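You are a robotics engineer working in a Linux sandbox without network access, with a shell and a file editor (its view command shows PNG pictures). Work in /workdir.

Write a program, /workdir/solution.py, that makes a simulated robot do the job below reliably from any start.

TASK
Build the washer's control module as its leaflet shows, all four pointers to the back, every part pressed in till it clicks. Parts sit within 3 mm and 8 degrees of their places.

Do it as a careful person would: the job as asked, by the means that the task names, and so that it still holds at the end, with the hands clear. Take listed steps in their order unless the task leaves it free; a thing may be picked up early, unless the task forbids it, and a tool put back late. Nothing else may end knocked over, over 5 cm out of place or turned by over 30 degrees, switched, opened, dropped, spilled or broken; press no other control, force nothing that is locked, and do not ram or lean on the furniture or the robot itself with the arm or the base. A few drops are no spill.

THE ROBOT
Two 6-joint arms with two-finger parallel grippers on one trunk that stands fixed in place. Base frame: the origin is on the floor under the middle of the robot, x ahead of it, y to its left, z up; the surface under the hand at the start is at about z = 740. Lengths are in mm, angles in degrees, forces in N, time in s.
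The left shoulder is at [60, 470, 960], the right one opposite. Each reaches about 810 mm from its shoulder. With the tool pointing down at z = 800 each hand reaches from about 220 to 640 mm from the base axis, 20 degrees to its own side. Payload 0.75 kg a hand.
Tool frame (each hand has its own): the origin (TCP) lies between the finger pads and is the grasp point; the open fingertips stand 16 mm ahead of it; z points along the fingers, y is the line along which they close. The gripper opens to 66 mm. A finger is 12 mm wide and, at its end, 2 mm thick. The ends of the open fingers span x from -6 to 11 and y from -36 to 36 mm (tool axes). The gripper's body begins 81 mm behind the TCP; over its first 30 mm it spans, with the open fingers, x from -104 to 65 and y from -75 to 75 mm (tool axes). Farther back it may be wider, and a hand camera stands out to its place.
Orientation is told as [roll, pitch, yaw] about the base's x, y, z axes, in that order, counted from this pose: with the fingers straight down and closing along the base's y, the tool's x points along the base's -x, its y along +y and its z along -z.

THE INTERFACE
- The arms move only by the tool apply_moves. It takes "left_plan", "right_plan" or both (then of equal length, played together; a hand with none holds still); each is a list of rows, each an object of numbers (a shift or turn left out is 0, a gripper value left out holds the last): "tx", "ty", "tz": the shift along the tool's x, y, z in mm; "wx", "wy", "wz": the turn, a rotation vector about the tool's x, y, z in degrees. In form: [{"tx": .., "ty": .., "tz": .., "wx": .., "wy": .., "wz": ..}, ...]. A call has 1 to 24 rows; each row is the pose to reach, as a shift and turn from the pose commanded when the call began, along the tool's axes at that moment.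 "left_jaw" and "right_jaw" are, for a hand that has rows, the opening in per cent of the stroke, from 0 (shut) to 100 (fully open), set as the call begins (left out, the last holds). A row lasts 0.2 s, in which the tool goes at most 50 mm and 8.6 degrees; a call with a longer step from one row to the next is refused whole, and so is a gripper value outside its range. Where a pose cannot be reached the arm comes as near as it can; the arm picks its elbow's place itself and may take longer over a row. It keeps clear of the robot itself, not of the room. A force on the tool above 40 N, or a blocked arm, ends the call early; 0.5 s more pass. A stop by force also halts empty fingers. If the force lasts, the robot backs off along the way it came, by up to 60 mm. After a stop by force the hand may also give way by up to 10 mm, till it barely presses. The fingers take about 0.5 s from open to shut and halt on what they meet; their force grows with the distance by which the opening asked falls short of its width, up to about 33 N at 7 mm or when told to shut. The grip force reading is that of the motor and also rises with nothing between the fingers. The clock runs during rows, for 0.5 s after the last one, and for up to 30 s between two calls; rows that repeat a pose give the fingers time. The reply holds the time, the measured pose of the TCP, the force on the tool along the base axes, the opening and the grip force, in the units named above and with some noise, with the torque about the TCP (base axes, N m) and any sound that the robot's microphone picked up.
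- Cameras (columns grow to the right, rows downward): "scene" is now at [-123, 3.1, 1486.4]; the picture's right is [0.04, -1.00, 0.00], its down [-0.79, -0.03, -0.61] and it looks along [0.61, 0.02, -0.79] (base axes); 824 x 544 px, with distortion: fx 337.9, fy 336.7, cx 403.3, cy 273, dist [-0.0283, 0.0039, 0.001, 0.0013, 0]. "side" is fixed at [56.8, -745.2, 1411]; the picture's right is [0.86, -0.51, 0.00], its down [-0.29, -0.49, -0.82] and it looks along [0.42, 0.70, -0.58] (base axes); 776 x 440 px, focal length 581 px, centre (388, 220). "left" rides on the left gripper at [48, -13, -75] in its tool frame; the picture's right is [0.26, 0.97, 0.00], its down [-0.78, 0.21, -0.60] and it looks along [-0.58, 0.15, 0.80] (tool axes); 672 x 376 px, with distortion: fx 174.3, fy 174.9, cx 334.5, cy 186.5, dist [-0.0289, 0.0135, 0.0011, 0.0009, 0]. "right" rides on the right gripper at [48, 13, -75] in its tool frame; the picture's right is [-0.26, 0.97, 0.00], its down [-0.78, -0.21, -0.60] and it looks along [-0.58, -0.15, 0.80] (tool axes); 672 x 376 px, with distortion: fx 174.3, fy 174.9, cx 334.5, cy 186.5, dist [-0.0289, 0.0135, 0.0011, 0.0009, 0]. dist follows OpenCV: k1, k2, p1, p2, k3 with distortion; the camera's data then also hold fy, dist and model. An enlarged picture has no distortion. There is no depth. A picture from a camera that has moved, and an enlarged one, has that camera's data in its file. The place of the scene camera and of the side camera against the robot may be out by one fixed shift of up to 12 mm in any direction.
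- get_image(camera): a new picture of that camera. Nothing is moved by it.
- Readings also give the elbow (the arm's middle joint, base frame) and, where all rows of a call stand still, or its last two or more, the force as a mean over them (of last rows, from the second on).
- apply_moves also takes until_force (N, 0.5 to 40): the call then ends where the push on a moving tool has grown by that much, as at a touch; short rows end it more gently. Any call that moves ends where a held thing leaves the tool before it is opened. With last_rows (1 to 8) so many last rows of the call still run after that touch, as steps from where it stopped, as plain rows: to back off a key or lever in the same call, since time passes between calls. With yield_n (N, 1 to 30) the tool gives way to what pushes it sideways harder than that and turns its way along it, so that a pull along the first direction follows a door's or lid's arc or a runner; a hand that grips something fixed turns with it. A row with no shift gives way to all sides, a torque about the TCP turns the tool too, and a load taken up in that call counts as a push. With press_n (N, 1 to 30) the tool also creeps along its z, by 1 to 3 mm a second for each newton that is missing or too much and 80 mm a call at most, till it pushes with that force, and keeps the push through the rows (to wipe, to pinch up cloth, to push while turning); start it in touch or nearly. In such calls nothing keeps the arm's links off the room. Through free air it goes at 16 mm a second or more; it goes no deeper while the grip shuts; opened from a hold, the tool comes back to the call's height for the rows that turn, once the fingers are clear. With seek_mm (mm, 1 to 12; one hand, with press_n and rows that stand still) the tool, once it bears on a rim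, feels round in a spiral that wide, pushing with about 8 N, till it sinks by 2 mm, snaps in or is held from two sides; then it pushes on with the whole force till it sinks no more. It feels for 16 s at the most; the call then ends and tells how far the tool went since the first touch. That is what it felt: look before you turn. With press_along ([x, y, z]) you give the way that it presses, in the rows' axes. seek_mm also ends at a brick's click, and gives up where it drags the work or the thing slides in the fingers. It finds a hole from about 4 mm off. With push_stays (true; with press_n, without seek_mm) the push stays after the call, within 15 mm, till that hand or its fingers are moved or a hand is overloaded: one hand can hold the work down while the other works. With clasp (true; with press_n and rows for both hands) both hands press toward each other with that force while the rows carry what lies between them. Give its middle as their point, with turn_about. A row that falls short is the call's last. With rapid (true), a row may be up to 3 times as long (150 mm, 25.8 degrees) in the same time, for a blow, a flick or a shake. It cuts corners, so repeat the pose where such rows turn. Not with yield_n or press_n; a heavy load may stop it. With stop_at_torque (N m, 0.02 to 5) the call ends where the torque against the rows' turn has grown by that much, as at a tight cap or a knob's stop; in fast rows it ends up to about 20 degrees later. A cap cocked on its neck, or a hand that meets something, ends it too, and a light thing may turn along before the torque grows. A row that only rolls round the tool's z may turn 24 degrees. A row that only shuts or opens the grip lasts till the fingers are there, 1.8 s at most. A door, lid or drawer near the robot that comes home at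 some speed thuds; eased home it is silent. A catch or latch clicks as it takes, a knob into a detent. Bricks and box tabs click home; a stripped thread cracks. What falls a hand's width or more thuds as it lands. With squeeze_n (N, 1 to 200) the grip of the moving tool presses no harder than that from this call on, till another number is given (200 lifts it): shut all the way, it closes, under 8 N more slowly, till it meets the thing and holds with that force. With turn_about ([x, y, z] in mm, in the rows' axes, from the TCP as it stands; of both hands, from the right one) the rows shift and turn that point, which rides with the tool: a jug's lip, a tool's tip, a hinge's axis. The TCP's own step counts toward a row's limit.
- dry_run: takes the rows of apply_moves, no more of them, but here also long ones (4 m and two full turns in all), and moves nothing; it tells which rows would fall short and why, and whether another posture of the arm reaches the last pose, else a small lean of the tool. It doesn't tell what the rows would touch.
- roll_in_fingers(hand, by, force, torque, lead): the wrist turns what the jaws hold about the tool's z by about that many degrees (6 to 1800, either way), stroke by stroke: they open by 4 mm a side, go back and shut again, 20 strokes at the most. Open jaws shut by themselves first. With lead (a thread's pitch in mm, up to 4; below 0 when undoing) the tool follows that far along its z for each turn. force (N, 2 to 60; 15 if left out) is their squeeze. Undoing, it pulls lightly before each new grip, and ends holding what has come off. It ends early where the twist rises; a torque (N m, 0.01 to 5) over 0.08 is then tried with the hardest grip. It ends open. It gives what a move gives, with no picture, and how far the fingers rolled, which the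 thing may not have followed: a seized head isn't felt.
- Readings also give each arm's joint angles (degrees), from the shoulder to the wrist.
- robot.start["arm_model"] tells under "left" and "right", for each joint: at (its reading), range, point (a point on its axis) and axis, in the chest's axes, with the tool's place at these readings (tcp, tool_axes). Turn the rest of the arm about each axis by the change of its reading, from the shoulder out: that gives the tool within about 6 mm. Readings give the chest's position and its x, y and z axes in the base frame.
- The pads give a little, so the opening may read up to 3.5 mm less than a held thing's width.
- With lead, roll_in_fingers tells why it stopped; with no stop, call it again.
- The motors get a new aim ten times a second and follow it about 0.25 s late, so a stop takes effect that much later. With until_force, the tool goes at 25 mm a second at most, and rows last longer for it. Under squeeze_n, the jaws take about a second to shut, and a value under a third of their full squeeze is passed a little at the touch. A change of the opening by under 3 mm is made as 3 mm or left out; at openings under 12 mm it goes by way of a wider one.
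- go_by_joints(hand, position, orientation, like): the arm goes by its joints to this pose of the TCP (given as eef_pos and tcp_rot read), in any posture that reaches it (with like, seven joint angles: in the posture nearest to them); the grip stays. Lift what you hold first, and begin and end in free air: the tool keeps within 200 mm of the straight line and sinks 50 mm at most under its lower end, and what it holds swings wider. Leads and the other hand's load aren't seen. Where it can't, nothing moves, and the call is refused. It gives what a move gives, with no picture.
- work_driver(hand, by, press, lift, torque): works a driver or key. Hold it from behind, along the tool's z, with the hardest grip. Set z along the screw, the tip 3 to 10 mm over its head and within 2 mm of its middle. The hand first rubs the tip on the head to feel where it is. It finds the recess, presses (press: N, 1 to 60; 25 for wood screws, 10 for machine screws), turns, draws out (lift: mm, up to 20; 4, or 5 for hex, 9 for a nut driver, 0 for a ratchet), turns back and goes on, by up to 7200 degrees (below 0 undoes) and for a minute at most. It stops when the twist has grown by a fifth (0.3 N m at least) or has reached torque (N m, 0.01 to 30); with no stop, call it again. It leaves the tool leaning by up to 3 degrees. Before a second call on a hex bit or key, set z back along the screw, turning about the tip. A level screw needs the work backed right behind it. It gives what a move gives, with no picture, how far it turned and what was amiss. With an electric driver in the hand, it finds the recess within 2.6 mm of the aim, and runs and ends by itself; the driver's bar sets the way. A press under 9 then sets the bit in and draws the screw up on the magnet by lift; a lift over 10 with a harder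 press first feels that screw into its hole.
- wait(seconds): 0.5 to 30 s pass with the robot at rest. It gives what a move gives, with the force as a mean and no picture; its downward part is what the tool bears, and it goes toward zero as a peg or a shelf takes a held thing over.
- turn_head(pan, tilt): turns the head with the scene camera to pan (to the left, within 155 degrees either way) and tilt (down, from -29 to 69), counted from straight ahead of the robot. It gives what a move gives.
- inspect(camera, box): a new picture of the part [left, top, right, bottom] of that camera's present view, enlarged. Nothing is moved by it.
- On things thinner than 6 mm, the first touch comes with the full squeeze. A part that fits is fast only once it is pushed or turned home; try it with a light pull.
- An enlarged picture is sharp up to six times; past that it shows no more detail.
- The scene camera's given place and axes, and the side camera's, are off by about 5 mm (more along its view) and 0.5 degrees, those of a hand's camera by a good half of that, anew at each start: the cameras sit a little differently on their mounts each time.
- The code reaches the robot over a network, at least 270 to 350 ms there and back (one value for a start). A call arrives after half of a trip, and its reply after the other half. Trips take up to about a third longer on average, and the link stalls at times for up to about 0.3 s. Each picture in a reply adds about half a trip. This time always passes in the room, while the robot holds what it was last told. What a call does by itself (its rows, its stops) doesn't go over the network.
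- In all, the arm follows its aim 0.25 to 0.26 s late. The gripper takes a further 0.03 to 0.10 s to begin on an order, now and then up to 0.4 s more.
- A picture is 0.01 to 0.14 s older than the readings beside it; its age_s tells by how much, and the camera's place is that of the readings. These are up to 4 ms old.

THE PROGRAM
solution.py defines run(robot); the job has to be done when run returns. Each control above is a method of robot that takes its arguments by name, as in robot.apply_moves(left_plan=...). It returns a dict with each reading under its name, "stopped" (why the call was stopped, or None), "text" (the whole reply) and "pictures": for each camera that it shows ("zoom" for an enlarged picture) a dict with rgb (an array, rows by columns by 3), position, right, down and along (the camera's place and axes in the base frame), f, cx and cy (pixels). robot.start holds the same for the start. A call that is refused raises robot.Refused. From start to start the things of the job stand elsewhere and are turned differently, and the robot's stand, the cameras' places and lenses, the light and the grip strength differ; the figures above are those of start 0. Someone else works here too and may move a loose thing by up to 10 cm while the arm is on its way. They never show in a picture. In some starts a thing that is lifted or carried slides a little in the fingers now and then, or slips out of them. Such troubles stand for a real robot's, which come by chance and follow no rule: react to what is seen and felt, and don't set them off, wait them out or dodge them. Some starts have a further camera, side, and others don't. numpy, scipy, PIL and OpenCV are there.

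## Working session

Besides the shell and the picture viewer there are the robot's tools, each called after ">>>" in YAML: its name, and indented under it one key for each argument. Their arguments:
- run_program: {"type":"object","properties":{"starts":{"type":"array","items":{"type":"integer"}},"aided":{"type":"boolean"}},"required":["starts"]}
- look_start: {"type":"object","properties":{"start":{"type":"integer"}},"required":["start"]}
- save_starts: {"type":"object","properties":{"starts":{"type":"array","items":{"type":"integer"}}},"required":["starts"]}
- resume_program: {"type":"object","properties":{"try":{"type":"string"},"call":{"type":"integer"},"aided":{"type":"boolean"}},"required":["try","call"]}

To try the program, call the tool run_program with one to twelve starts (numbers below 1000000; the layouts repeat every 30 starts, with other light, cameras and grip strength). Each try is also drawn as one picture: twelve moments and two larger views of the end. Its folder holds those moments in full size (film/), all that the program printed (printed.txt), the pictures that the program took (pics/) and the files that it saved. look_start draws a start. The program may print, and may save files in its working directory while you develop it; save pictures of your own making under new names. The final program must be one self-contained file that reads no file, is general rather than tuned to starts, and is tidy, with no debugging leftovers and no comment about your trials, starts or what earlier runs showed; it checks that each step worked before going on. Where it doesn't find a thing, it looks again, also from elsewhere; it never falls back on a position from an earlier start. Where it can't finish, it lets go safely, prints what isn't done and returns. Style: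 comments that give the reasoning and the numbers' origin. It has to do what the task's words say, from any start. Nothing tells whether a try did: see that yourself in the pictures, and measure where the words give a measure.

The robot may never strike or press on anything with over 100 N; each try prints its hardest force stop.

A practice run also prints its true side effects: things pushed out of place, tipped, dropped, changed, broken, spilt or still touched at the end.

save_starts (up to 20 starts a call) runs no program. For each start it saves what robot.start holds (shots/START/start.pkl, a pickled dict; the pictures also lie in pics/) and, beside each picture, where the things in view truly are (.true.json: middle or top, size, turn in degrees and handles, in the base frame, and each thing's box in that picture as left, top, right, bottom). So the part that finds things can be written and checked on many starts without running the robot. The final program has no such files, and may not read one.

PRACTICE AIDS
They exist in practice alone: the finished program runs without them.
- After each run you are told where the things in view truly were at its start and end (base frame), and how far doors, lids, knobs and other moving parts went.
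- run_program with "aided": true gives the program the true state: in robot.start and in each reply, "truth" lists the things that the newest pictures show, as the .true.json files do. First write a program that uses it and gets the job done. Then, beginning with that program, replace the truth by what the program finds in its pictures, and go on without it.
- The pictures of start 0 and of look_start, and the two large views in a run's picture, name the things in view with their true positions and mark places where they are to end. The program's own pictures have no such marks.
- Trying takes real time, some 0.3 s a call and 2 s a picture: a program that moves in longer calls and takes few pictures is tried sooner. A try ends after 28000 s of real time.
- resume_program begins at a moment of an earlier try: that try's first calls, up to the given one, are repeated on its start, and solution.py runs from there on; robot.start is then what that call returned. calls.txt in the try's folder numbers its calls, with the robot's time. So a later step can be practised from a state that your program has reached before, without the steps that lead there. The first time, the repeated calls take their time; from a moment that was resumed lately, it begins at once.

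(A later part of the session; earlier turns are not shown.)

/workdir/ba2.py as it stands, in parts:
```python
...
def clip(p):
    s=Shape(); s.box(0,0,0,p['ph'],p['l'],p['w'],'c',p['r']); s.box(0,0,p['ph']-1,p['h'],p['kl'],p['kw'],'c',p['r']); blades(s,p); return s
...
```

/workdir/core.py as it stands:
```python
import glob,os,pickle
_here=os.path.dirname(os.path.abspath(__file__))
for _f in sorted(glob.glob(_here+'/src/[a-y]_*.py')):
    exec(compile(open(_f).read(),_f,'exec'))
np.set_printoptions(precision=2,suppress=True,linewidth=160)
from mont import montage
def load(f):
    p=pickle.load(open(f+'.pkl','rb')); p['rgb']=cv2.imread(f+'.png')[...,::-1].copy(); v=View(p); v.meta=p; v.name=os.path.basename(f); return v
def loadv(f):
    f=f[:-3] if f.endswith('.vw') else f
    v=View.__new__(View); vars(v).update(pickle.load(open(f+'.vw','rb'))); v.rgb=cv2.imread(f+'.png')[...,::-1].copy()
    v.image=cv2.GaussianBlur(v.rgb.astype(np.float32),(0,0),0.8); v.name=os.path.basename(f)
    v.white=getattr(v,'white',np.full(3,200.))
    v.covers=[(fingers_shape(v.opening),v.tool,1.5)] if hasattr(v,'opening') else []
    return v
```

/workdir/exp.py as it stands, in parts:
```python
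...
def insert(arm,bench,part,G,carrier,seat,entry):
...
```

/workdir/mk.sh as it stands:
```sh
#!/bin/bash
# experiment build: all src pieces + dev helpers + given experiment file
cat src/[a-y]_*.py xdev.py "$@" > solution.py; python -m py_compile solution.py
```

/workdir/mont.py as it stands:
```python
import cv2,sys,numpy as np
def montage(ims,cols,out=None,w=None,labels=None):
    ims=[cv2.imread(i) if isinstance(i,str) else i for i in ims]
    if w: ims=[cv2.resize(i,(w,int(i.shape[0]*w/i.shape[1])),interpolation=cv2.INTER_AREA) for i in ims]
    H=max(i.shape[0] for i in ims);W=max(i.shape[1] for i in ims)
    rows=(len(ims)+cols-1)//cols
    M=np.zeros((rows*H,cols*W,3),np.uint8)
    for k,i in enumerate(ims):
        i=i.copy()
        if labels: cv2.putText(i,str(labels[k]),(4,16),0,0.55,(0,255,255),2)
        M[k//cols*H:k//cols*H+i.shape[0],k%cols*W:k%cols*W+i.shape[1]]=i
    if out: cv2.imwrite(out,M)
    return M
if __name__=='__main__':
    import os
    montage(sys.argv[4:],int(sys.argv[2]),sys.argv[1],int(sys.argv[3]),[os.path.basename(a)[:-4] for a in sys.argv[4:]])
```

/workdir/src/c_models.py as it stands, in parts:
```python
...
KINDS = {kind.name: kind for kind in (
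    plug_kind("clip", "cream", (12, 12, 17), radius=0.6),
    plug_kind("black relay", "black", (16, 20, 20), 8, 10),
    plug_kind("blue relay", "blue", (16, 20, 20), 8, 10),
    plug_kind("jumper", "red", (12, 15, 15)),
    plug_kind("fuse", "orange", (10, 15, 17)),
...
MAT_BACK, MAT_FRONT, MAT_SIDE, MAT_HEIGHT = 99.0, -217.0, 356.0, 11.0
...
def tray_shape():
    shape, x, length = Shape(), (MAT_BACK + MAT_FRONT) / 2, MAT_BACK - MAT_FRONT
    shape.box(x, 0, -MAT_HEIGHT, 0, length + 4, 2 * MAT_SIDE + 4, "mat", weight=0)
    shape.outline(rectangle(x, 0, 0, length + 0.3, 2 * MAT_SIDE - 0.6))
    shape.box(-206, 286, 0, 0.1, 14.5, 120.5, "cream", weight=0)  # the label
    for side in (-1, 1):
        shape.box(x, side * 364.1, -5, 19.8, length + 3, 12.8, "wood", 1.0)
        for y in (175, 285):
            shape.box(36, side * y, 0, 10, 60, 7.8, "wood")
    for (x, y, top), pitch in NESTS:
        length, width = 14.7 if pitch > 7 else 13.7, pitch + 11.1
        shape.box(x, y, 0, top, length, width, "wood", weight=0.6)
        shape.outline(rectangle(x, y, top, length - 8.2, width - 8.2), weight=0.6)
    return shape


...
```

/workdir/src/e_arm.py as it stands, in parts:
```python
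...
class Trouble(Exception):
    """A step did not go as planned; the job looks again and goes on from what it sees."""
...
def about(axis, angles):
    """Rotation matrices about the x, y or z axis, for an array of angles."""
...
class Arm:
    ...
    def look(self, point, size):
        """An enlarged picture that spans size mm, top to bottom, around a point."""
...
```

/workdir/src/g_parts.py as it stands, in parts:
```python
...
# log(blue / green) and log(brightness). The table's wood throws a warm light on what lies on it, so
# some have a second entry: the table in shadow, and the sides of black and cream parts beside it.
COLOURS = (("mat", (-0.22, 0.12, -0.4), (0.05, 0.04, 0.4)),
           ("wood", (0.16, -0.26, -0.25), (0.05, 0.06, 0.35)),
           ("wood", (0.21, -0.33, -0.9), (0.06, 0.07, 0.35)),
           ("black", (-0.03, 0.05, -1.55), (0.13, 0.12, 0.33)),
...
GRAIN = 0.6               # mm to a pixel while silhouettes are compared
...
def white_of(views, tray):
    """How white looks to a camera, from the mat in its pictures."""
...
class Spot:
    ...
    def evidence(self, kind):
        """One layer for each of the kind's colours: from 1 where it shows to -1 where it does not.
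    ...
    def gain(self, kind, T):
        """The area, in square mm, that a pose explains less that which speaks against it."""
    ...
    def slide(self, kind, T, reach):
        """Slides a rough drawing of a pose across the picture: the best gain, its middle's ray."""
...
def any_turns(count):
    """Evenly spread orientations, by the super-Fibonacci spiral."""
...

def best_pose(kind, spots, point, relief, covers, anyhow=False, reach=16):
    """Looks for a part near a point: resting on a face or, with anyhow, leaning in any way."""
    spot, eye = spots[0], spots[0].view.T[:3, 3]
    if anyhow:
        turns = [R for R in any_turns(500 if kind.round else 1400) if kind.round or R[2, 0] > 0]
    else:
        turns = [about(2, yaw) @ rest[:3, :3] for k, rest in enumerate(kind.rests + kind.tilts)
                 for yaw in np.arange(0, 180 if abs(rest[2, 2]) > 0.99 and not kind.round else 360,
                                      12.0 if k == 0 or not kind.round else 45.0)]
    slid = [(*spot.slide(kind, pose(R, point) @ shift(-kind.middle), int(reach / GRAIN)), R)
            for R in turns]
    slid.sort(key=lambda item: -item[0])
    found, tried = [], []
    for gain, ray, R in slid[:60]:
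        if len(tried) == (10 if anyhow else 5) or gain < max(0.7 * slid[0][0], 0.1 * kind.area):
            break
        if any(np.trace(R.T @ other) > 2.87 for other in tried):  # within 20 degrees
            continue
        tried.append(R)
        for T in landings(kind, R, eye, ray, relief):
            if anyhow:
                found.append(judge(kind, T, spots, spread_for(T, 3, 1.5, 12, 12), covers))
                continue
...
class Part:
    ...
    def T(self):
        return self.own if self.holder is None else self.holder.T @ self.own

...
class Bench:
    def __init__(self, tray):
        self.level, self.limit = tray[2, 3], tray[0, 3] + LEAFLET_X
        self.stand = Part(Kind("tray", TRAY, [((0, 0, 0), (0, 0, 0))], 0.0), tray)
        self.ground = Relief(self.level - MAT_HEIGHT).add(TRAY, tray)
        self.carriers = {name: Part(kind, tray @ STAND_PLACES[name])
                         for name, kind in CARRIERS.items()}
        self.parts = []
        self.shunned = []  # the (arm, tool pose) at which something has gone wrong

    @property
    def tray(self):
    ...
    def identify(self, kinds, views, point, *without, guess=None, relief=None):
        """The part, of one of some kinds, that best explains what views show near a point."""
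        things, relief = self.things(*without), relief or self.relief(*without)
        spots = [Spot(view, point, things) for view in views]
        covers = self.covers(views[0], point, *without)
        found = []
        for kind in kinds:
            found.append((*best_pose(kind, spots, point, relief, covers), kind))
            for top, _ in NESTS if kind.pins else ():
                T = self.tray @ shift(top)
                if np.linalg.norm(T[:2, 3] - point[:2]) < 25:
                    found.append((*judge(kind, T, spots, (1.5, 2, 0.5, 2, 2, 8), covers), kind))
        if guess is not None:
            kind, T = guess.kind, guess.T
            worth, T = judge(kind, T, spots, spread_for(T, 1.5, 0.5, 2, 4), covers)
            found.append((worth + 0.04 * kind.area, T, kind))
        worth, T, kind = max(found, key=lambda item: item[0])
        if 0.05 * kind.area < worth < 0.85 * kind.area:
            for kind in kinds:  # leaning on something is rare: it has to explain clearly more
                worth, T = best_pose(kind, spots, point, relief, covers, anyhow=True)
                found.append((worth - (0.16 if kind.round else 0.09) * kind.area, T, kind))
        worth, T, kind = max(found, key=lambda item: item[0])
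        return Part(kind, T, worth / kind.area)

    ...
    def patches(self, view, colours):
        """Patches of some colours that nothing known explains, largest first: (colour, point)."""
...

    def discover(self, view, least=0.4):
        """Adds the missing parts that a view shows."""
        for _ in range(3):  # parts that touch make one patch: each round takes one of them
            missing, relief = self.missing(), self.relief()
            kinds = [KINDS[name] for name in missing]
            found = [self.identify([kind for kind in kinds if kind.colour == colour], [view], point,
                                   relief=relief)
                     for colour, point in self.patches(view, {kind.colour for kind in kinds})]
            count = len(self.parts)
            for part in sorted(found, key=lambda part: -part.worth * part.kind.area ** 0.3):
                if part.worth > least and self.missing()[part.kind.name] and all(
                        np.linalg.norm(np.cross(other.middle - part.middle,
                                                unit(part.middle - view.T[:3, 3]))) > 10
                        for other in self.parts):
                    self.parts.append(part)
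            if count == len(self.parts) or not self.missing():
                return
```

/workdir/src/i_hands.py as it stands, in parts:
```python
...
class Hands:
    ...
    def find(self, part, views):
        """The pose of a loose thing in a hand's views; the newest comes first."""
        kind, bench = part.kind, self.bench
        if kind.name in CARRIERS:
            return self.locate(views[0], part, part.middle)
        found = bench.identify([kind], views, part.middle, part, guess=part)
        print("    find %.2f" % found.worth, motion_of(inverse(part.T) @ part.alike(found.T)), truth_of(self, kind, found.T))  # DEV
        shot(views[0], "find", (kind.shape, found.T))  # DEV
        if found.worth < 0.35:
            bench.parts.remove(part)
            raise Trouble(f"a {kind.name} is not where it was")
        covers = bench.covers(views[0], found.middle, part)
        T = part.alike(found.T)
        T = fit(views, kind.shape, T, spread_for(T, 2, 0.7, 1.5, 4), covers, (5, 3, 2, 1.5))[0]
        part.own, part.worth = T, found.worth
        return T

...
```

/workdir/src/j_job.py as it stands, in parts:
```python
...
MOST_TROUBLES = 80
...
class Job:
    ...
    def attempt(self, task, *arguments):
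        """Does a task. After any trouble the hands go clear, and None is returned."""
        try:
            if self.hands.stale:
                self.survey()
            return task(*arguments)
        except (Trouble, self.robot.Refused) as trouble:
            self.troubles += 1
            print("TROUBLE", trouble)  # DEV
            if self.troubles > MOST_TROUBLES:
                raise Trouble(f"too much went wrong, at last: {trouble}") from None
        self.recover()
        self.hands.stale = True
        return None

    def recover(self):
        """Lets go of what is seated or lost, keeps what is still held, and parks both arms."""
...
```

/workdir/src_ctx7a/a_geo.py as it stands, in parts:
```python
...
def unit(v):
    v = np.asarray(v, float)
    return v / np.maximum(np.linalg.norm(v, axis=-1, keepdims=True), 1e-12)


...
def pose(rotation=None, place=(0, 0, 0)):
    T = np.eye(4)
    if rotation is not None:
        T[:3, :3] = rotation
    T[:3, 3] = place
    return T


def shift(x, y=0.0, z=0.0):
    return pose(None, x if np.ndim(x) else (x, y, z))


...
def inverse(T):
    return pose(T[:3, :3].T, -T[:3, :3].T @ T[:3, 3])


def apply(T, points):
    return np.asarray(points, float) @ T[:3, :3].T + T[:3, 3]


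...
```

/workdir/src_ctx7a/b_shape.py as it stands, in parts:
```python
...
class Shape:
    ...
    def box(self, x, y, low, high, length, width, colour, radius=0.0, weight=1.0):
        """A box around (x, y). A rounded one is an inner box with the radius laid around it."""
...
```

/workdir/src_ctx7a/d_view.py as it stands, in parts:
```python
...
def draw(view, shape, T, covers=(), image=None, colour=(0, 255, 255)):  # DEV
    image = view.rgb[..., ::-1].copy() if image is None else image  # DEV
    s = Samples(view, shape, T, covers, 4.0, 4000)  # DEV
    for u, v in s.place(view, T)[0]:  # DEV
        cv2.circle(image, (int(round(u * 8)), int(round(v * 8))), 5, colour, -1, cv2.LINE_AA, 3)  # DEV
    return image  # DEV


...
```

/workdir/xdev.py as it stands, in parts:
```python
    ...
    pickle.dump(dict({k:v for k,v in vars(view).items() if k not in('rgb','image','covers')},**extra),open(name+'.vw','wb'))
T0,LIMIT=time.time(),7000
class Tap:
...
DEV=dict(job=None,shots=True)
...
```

View /workdir/tmp/o.png

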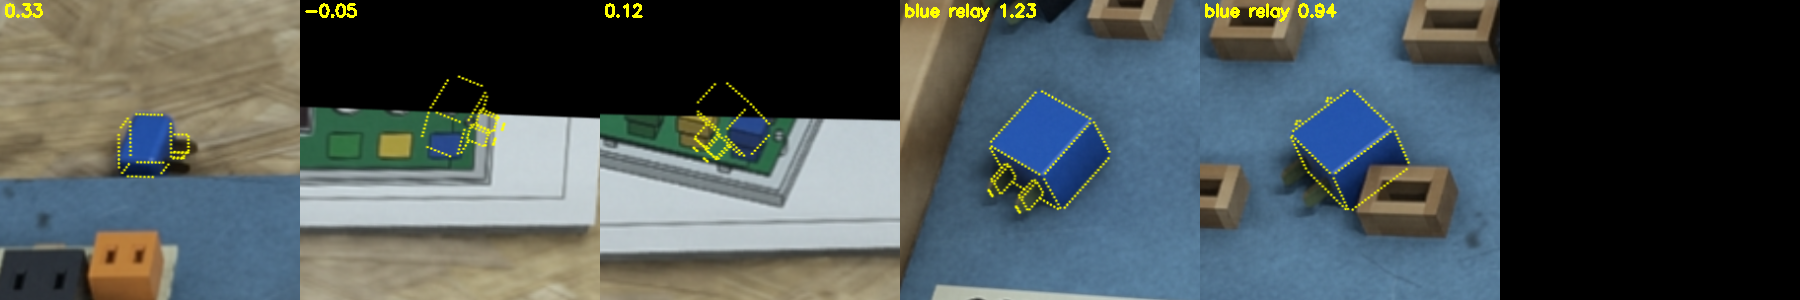

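```bash
cd /workdir && cat > tmp/d8.py <<'E'
import sys; sys.path.insert(0,'/workdir')
from core import *; from truth import *
import core
v=loadv('runs/013_start8/scene'); v.white=white_of([v],v.tray); b=Bench(v.tray)
crops=[];labels=[]
J=core.judge
def judge(kind,T,spots,spread,covers):
    w,T2=J(kind,T,spots,spread,covers)
    g=spots[0].gain(kind,T2)/kind.area
    print(apply(inverse(b.tray)@T,kind.middle),apply(inverse(b.tray)@T2,kind.middle),T[:3,2],'%.2f gain %.2f g0 %.2f'%(w/kind.area,g,spots[0].gain(kind,T)/kind.area))
    crops.append(draw(spots[0].sharp,kind.shape,T2,covers)[60:-60,60:-60]); labels.append('%.2f'%(w/kind.area))
    global S; S=spots[0]
    return w,T2
core.judge=judge
p=apply(b.tray,(100.65,154.93,8))
part=b.identify([KINDS['blue key']],[v],p)
E=S.evidence(KINDS['blue key'])
for k in range(2): crops.append(cv2.cvtColor((E[...,k]*60+128).clip(0,255).astype(np.uint8),cv2.COLOR_GRAY2BGR)[30:-30,30:-30]); labels.append('ev')
montage(crops,8,'tmp/o.png',220,labels)
E
python tmp/d8.py
```

```text
[100.38 155.05  10.84] [100.58 154.28  10.84] [0.76 0.25 0.6 ] 0.19 gain 0.33 g0 0.35
[100.38 155.05  10.84] [100.44 156.1   10.84] [0.59 0.54 0.6 ] 0.18 gain 0.33 g0 0.34
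[111.65 158.46  -0.16] [112.64 159.11  -0.15] [0.59 0.54 0.6 ] 0.24 gain 0.38 g0 0.41
[100.54 155.23  10.24] [100.83 154.93  10.23] [-0.76 -0.25  0.6 ] 0.17 gain 0.32 g0 0.33
[ 99.54 155.54  10.84] [ 98.56 155.73  10.82] [0.33 0.73 0.6 ] 0.15 gain 0.32 g0 0.33
[110.79 158.96  -0.16] [110.08 159.18  -0.17] [0.33 0.73 0.6 ] 0.27 gain 0.42 g0 0.39
[ 99.01 154.77  11.3 ] [ 99.53 154.79  11.06] [0.4  0.74 0.54] 0.42 gain 0.47 g0 0.45
[110.27 158.18   0.3 ] [110.92 157.84   0.  ] [0.4  0.74 0.54] 0.40 gain 0.44 g0 0.45
[ 98.68 155.42  11.26] [ 99.91 155.06  11.36] [0.08 0.94 0.33] 0.40 gain 0.40 g0 0.47
[ 99.19 155.57  10.41] [ 99.16 155.87  11.01] [-0.26  0.95  0.15] 0.40 gain 0.42 g0 0.43
[103.28 156.82   6.77] [105.07 156.42   7.7 ] [-0.26  0.95  0.15] 0.30 gain 0.33 g0 0.42
[105.32 157.44   4.71] [107.24 157.16   5.63] [-0.26  0.95  0.15] 0.31 gain 0.34 g0 0.42
[109.92 158.84   0.16] [111.97 158.5    1.1 ] [-0.26  0.95  0.15] 0.28 gain 0.31 g0 0.41
[ 99.85 154.28  11.44] [ 99.37 154.42  11.66] [ 0.6  -0.74  0.3 ] 0.23 gain 0.42 g0 0.43
[102.92 155.2    8.66] [103.07 156.24   8.88] [ 0.6  -0.74  0.3 ] 0.25 gain 0.40 g0 0.42
[109.07 157.06   2.58] [109.84 157.36   3.06] [ 0.6  -0.74  0.3 ] 0.24 gain 0.39 g0 0.42
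[ 97.3  154.52  11.39] [ 97.86 154.28  11.11] [-0.79  0.43 -0.44] 0.25 gain 0.40 g0 0.42
[ 99.01 154.77  11.43] [ 98.74 155.61  11.47] [ 0.05 -0.96 -0.28] 0.30 gain 0.32 g0 0.40
[102.08 155.7    8.61] [101.12 156.55   8.28] [ 0.05 -0.96 -0.28] 0.27 gain 0.31 g0 0.38
[104.13 156.32   6.44] [103.86 157.15   6.39] [ 0.05 -0.96 -0.28] 0.29 gain 0.33 g0 0.38
[110.27 158.18   0.43] [111.89 159.     0.77] [ 0.05 -0.96 -0.28] 0.20 gain 0.27 g0 0.38
[101.21 154.96   8.49] [102.32 154.42   8.05] [ 0.23 -0.96  0.16] 0.28 gain 0.38 g0 0.41
[103.25 155.58   6.75] [104.19 154.94   6.22] [ 0.23 -0.96  0.16] 0.28 gain 0.39 g0 0.41
[104.78 156.04   5.07] [105.88 155.42   4.57] [ 0.23 -0.96  0.16] 0.29 gain 0.39 g0 0.42
[100.21 155.88   9.3 ] [100.9  156.03   9.39] [0.33 0.81 0.49] 0.28 gain 0.39 g0 0.42
[ 98.18 155.87  11.3 ] [ 98.36 156.34  11.06] [-0.51  0.78 -0.36] 0.21 gain 0.38 g0 0.39
[ 99.71 155.32  12.59] [100.79 154.46  12.65] [0.37 0.48 0.8 ] 0.20 gain 0.34 g0 0.37
[110.48 158.59   2.25] [111.07 158.81   1.95] [0.37 0.48 0.8 ] 0.26 gain 0.40 g0 0.39
```

View /workdir/tmp/o.png

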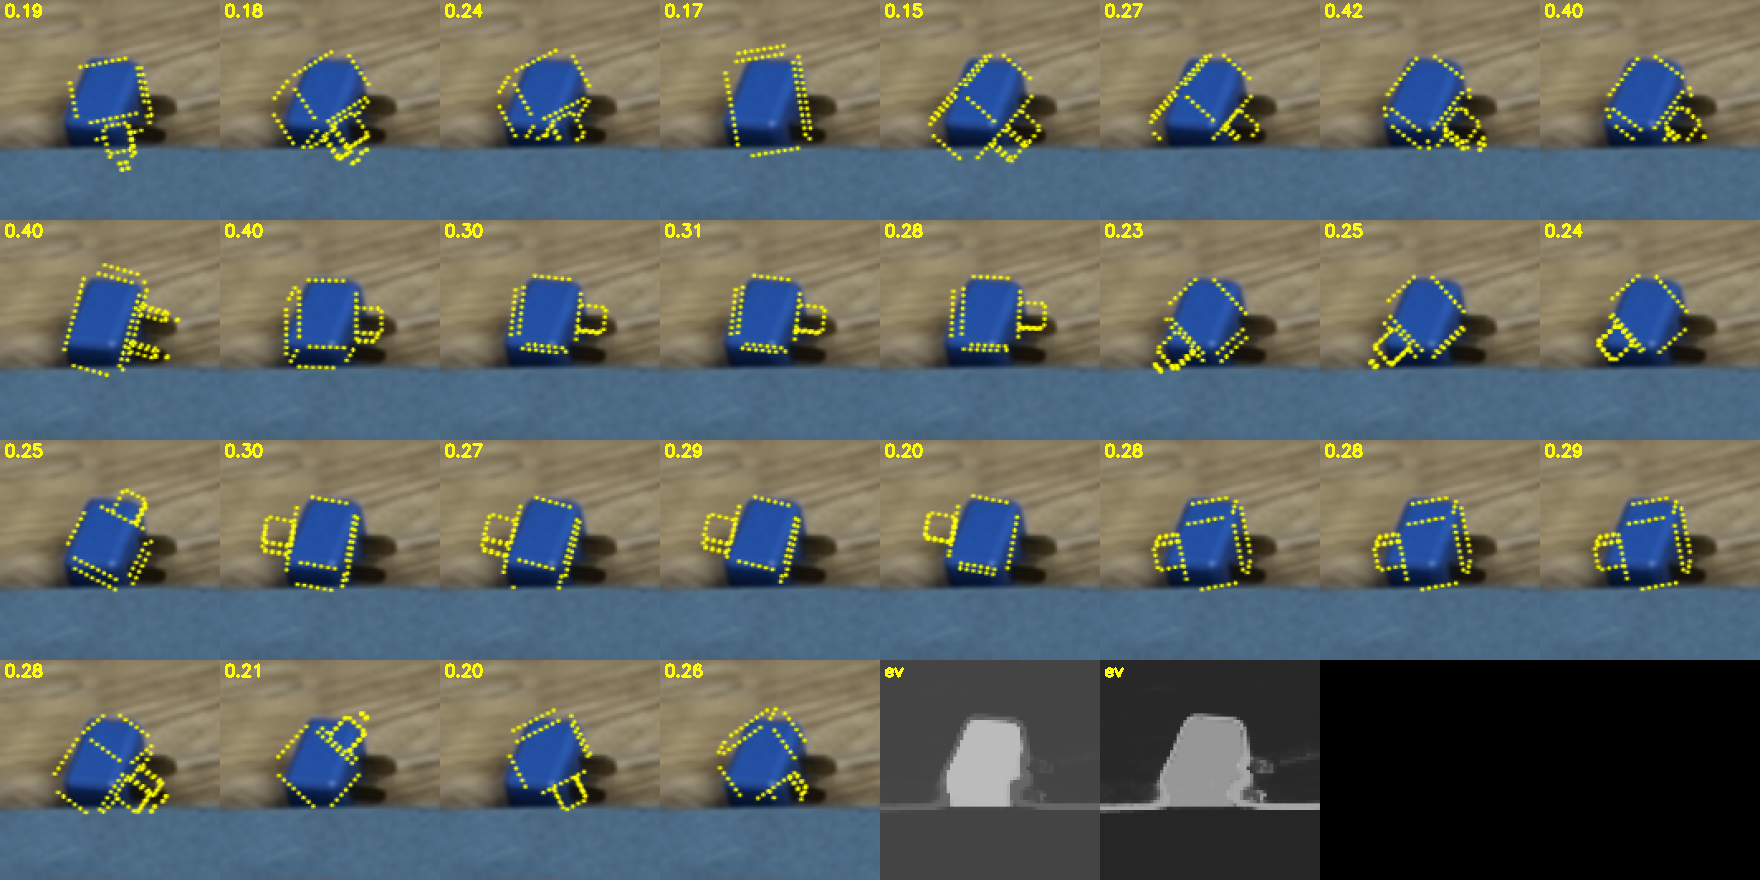

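```bash
cd /workdir && python - <<'E'
s=open('src/g_parts.py').read()
s=s.replace('("wood", (0.21, -0.33, -0.9), (0.06, 0.07, 0.35))','("shadow", (0.21, -0.33, -0.9), (0.06, 0.07, 0.35))')
s=s.replace('''so
# some have a second entry: the table in shadow, and the sides of black and cream parts beside it.''','''so
# black and cream have a second entry for the sides of such parts.''')
old=s[s.index('def best_pose('):s.index('    found, tried = [], []')]
new='''def rest_turns(kind, rests):
    """The orientations of a kind on some of its rests, at all yaws that differ."""
    return [about(2, yaw) @ rest[:3, :3] for k, rest in enumerate(rests)
            for yaw in np.arange(0, 180 if abs(rest[2, 2]) > 0.99 and not kind.round else 360,
                                 12.0 if k == 0 or not kind.round else 45.0)]


def best_pose(kind, spots, point, relief, covers, turns=None, most=10, reach=16):
    """Looks for a part near a point: resting in one of some orientations, or else leaning anyhow."""
    spot, eye, anyhow = spots[0], spots[0].view.T[:3, 3], turns is None
    if anyhow:
        turns = [R for R in any_turns(500 if kind.round else 1400) if kind.round or R[2, 0] > 0]
    slid = [(*spot.slide(kind, pose(R, point) @ shift(-kind.middle), int(reach / GRAIN)), R)
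            for R in turns]
    slid.sort(key=lambda item: -item[0])
'''
s=s.replace(old,new)
s=s.replace("if len(tried) == (10 if anyhow else 5) or","if len(tried) == most or")
s=s.replace('''            found.append((*best_pose(kind, spots, point, relief, covers), kind))
''','''            for rests, most in ((kind.rests, 6), (kind.tilts, 2)):
                found.append((*best_pose(kind, spots, point, relief, covers,
                                         rest_turns(kind, rests), most), kind))
''')
s=s.replace("best_pose(kind, spots, point, relief, covers, anyhow=True)","best_pose(kind, spots, point, relief, covers)")
old=s[s.index('    def discover('):]
new='''    def discover(self, view):
        """Adds the missing parts that a view shows."""
        for _ in range(3):  # parts that touch make one patch: each round takes one of them
            missing, relief = self.missing(), self.relief()
            kinds = [KINDS[name] for name in missing]
            found = [self.identify([kind for kind in kinds if kind.colour == colour], [view], point,
                                   relief=relief)
                     for colour, point in self.patches(view, {kind.colour for kind in kinds})]
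            count = len(self.parts)
            for part in sorted(found, key=lambda part: -part.worth * part.kind.area ** 0.3):
                if self.credible(part) and self.missing()[part.kind.name] and all(
                        np.linalg.norm(np.cross(other.middle - part.middle,
                                                unit(part.middle - view.T[:3, 3]))) > 10
                        for other in self.parts):
                    self.parts.append(part)
            if count == len(self.parts) or not self.missing():
                return

    def credible(self, part):
        """Whether a sighting is worth a close look. Shadows and the wood's grain can pass for black
        and cream; for the bright colours a glimpse will do, unless it has misled before."""
        if part.worth < 0.22:
            return False
        misled = any(kind is part.kind and np.linalg.norm(point - part.middle) < 15
                     for kind, point in self.mirages)
        return part.worth > (0.55 if misled else 0.36 * (part.kind.colour in ("black", "cream", "white")))
'''
s=s.replace(old,new)
s=s.replace('''        self.shunned = []  # the (arm, tool pose) at which something has gone wrong
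''','''        self.shunned = []  # the (arm, tool pose) at which something has gone wrong
        self.mirages = []  # the (kind, point) of parts that a close look did not find
''')
open('src/g_parts.py','w').write(s)
s=open('src/i_hands.py').read()
s=s.replace('''            bench.parts.remove(part)
            raise Trouble(f"a {kind.name} is not where it was")''','''            bench.parts.remove(part)
            bench.mirages.append((kind, part.middle))
            raise Trouble(f"a {kind.name} is not where it was")''')
open('src/i_hands.py','w').write(s)
s=open('src/c_models.py').read()
s=s.replace('''    shape.box(-206, 286, 0, 0.1, 14.5, 120.5, "cream", weight=0)  # the label
''','''    shape.box(-206, 286, 0, 0.1, 14.5, 120.5, "cream", weight=0)  # the label
    # Seen from the front, this strip along the back edge can hide what lies on the table behind it.
    shape.box(MAT_BACK - 2, 0, -1, 0.05, 8, 2 * MAT_SIDE, "grey", weight=0)
''')
open('src/c_models.py','w').write(s)
E
sed -n 1,5p src/g_parts.py >/dev/null; grep -n "slid\[0\]\[0\]" src/g_parts.py; time python tmp/det.py
```

```text
233:        if len(tried) == most or gain < max(0.7 * slid[0][0], 0.1 * kind.area):
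0 missing {} 13.8 s 1.06 1.24 1.19 1.07 1.02 1.01 0.93 0.93 1.05 0.93 0.92 0.99 0.96 0.82 0.80 0.57
  green key    0.80 [ 113. -130.   -2.]  56 -179 | green key [-1.3 -0.1  1.5] 53 -82.0
  black relay  0.57 [112. 263.   3.]  89  32 | black relay [-7.3  0.9  4.2] 61 -58.0
1 missing {} 7.5 s 1.27 1.17 1.12 1.11 1.13 1.13 1.08 1.01 1.08 0.94 0.85 1.00 0.96 0.95 0.81 0.90
3 missing {} 13.4 s 1.19 1.23 1.19 1.14 1.13 1.04 0.90 1.04 0.89 1.01 0.89 0.97 0.86 0.79 0.94 0.81
  black relay  0.79 [110. 244.   5.]  60   0 | black relay [-5.8 -3.2  5.7] 61 -91.0
4 missing {} 16.0 s 1.14 1.22 1.12 1.12 1.09 1.07 0.98 1.00 0.97 0.89 0.86 1.02 0.99 0.97 0.92 0.57
5 missing {} 12.3 s 1.25 1.24 1.13 1.13 1.10 1.06 1.01 0.97 1.08 0.94 1.01 1.00 0.82 0.90 0.65 0.58
6 missing {} 28.6 s 1.13 1.25 1.21 1.17 1.15 1.06 1.14 1.09 1.08 1.10 1.01 0.85 0.91 0.88 0.82 0.67
7 missing {} 4.2 s 1.15 1.19 1.15 1.18 1.17 1.14 1.04 1.00 1.04 0.92 0.99 1.06 1.06 1.03 0.99 0.93
  jumper       1.06 [-211.  237.    6.]  90  48 | jumper plug [-4.9 -5.6  0.1] 90 -40.0
8 missing {} 14.4 s 1.20 1.23 1.14 1.09 1.12 1.11 1.10 1.03 1.01 0.94 0.97 1.04 0.95 0.88 0.78 0.70
  blue relay   0.94 [-98. 281.   8.]  90 -155 | blue relay [4.9 0.1 0.1] 90 50.0
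real	1m51.156s
user	1m51.152s
sys	0m0.216s
```

```bash
cd /workdir && python - <<'E'
s=open('src/j_job.py').read()
s=s.replace('''        except (Trouble, self.robot.Refused) as trouble:
            self.troubles += 1
            print("TROUBLE", trouble)  # DEV
''','''        except (Trouble, self.robot.Refused, ArithmeticError, LookupError, ValueError) as trouble:
            self.troubles += 1
            print("TROUBLE", trouble)  # DEV
            if not isinstance(trouble, Trouble): import traceback, sys; traceback.print_exc(file=sys.stdout)  # DEV
            if self.troubles > MOST_TROUBLES:
                raise Trouble(f"too much went wrong, at last: {trouble}") from None
        except (TypeError, AttributeError, NameError, StopIteration) as trouble:  # DEV
            self.troubles += 4; print("TROUBLE BUG", trouble); import traceback, sys; traceback.print_exc(file=sys.stdout)  # DEV
''')
s=s.replace('''traceback.print_exc(file=sys.stdout)  # DEV
            if self.troubles > MOST_TROUBLES:
                raise Trouble(f"too much went wrong, at last: {trouble}") from None
        self.recover()''','''traceback.print_exc(file=sys.stdout)  # DEV
            if self.troubles > MOST_TROUBLES: raise RuntimeError("bugs")  # DEV
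        self.recover()''')
open('src/j_job.py','w').write(s)
E
sed -i 's/T0,LIMIT=time.time(),7000/T0,LIMIT=time.time(),6000/' xdev.py; sed -n '/def attempt/,/def recover/p' src/j_job.py; ./mk.sh; timeout 300 python tmp/plansim.py 5 | tail -5; ls cache; free -m; df -h /workdir | tail -1
```

```text
    def attempt(self, task, *arguments):
        """Does a task. After any trouble the hands go clear, and None is returned."""
        try:
            if self.hands.stale:
                self.survey()
            return task(*arguments)
        except (Trouble, self.robot.Refused, ArithmeticError, LookupError, ValueError) as trouble:
            self.troubles += 1
            print("TROUBLE", trouble)  # DEV
            if not isinstance(trouble, Trouble): import traceback, sys; traceback.print_exc(file=sys.stdout)  # DEV
            if self.troubles > MOST_TROUBLES:
                raise Trouble(f"too much went wrong, at last: {trouble}") from None
        except (TypeError, AttributeError, NameError, StopIteration) as trouble:  # DEV
            self.troubles += 4; print("TROUBLE BUG", trouble); import traceback, sys; traceback.print_exc(file=sys.stdout)  # DEV
            if self.troubles > MOST_TROUBLES: raise RuntimeError("bugs")  # DEV
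        self.recover()
        self.hands.stale = True
        return None

    def recover(self):
5 tray [620. 120.] berth [485. 102.] moves 31 35s FAILS [] 
    cclix>m brely>m jjumy>m kknoy>m kknoy>m ykeyy>m | mboay:0 kboay:5 cclix>m cclix:4 cclix:3 brely:4 brely>m brely:4 brely:5 brely>m brely:5 jjumy:7 ffusy>m ffusy>n ffusx:3 gkeyy>m gkeyy:3 ykeyy:5 bkeyy>m bkeyy:5 ddisy:1 kknoy:0 kknox:1 kknox:2 ddiax:1
0.pkl
11.pkl
14.pkl
6.pkl
9.pkl
n9_left.pkl
n9_right.pkl
               total        used        free      shared  buff/cache   available
Mem:            3984         374        3525          13         312        3610
Swap:              0           0           0
/dev/vda        252G  2.7G   79G   4% /
```

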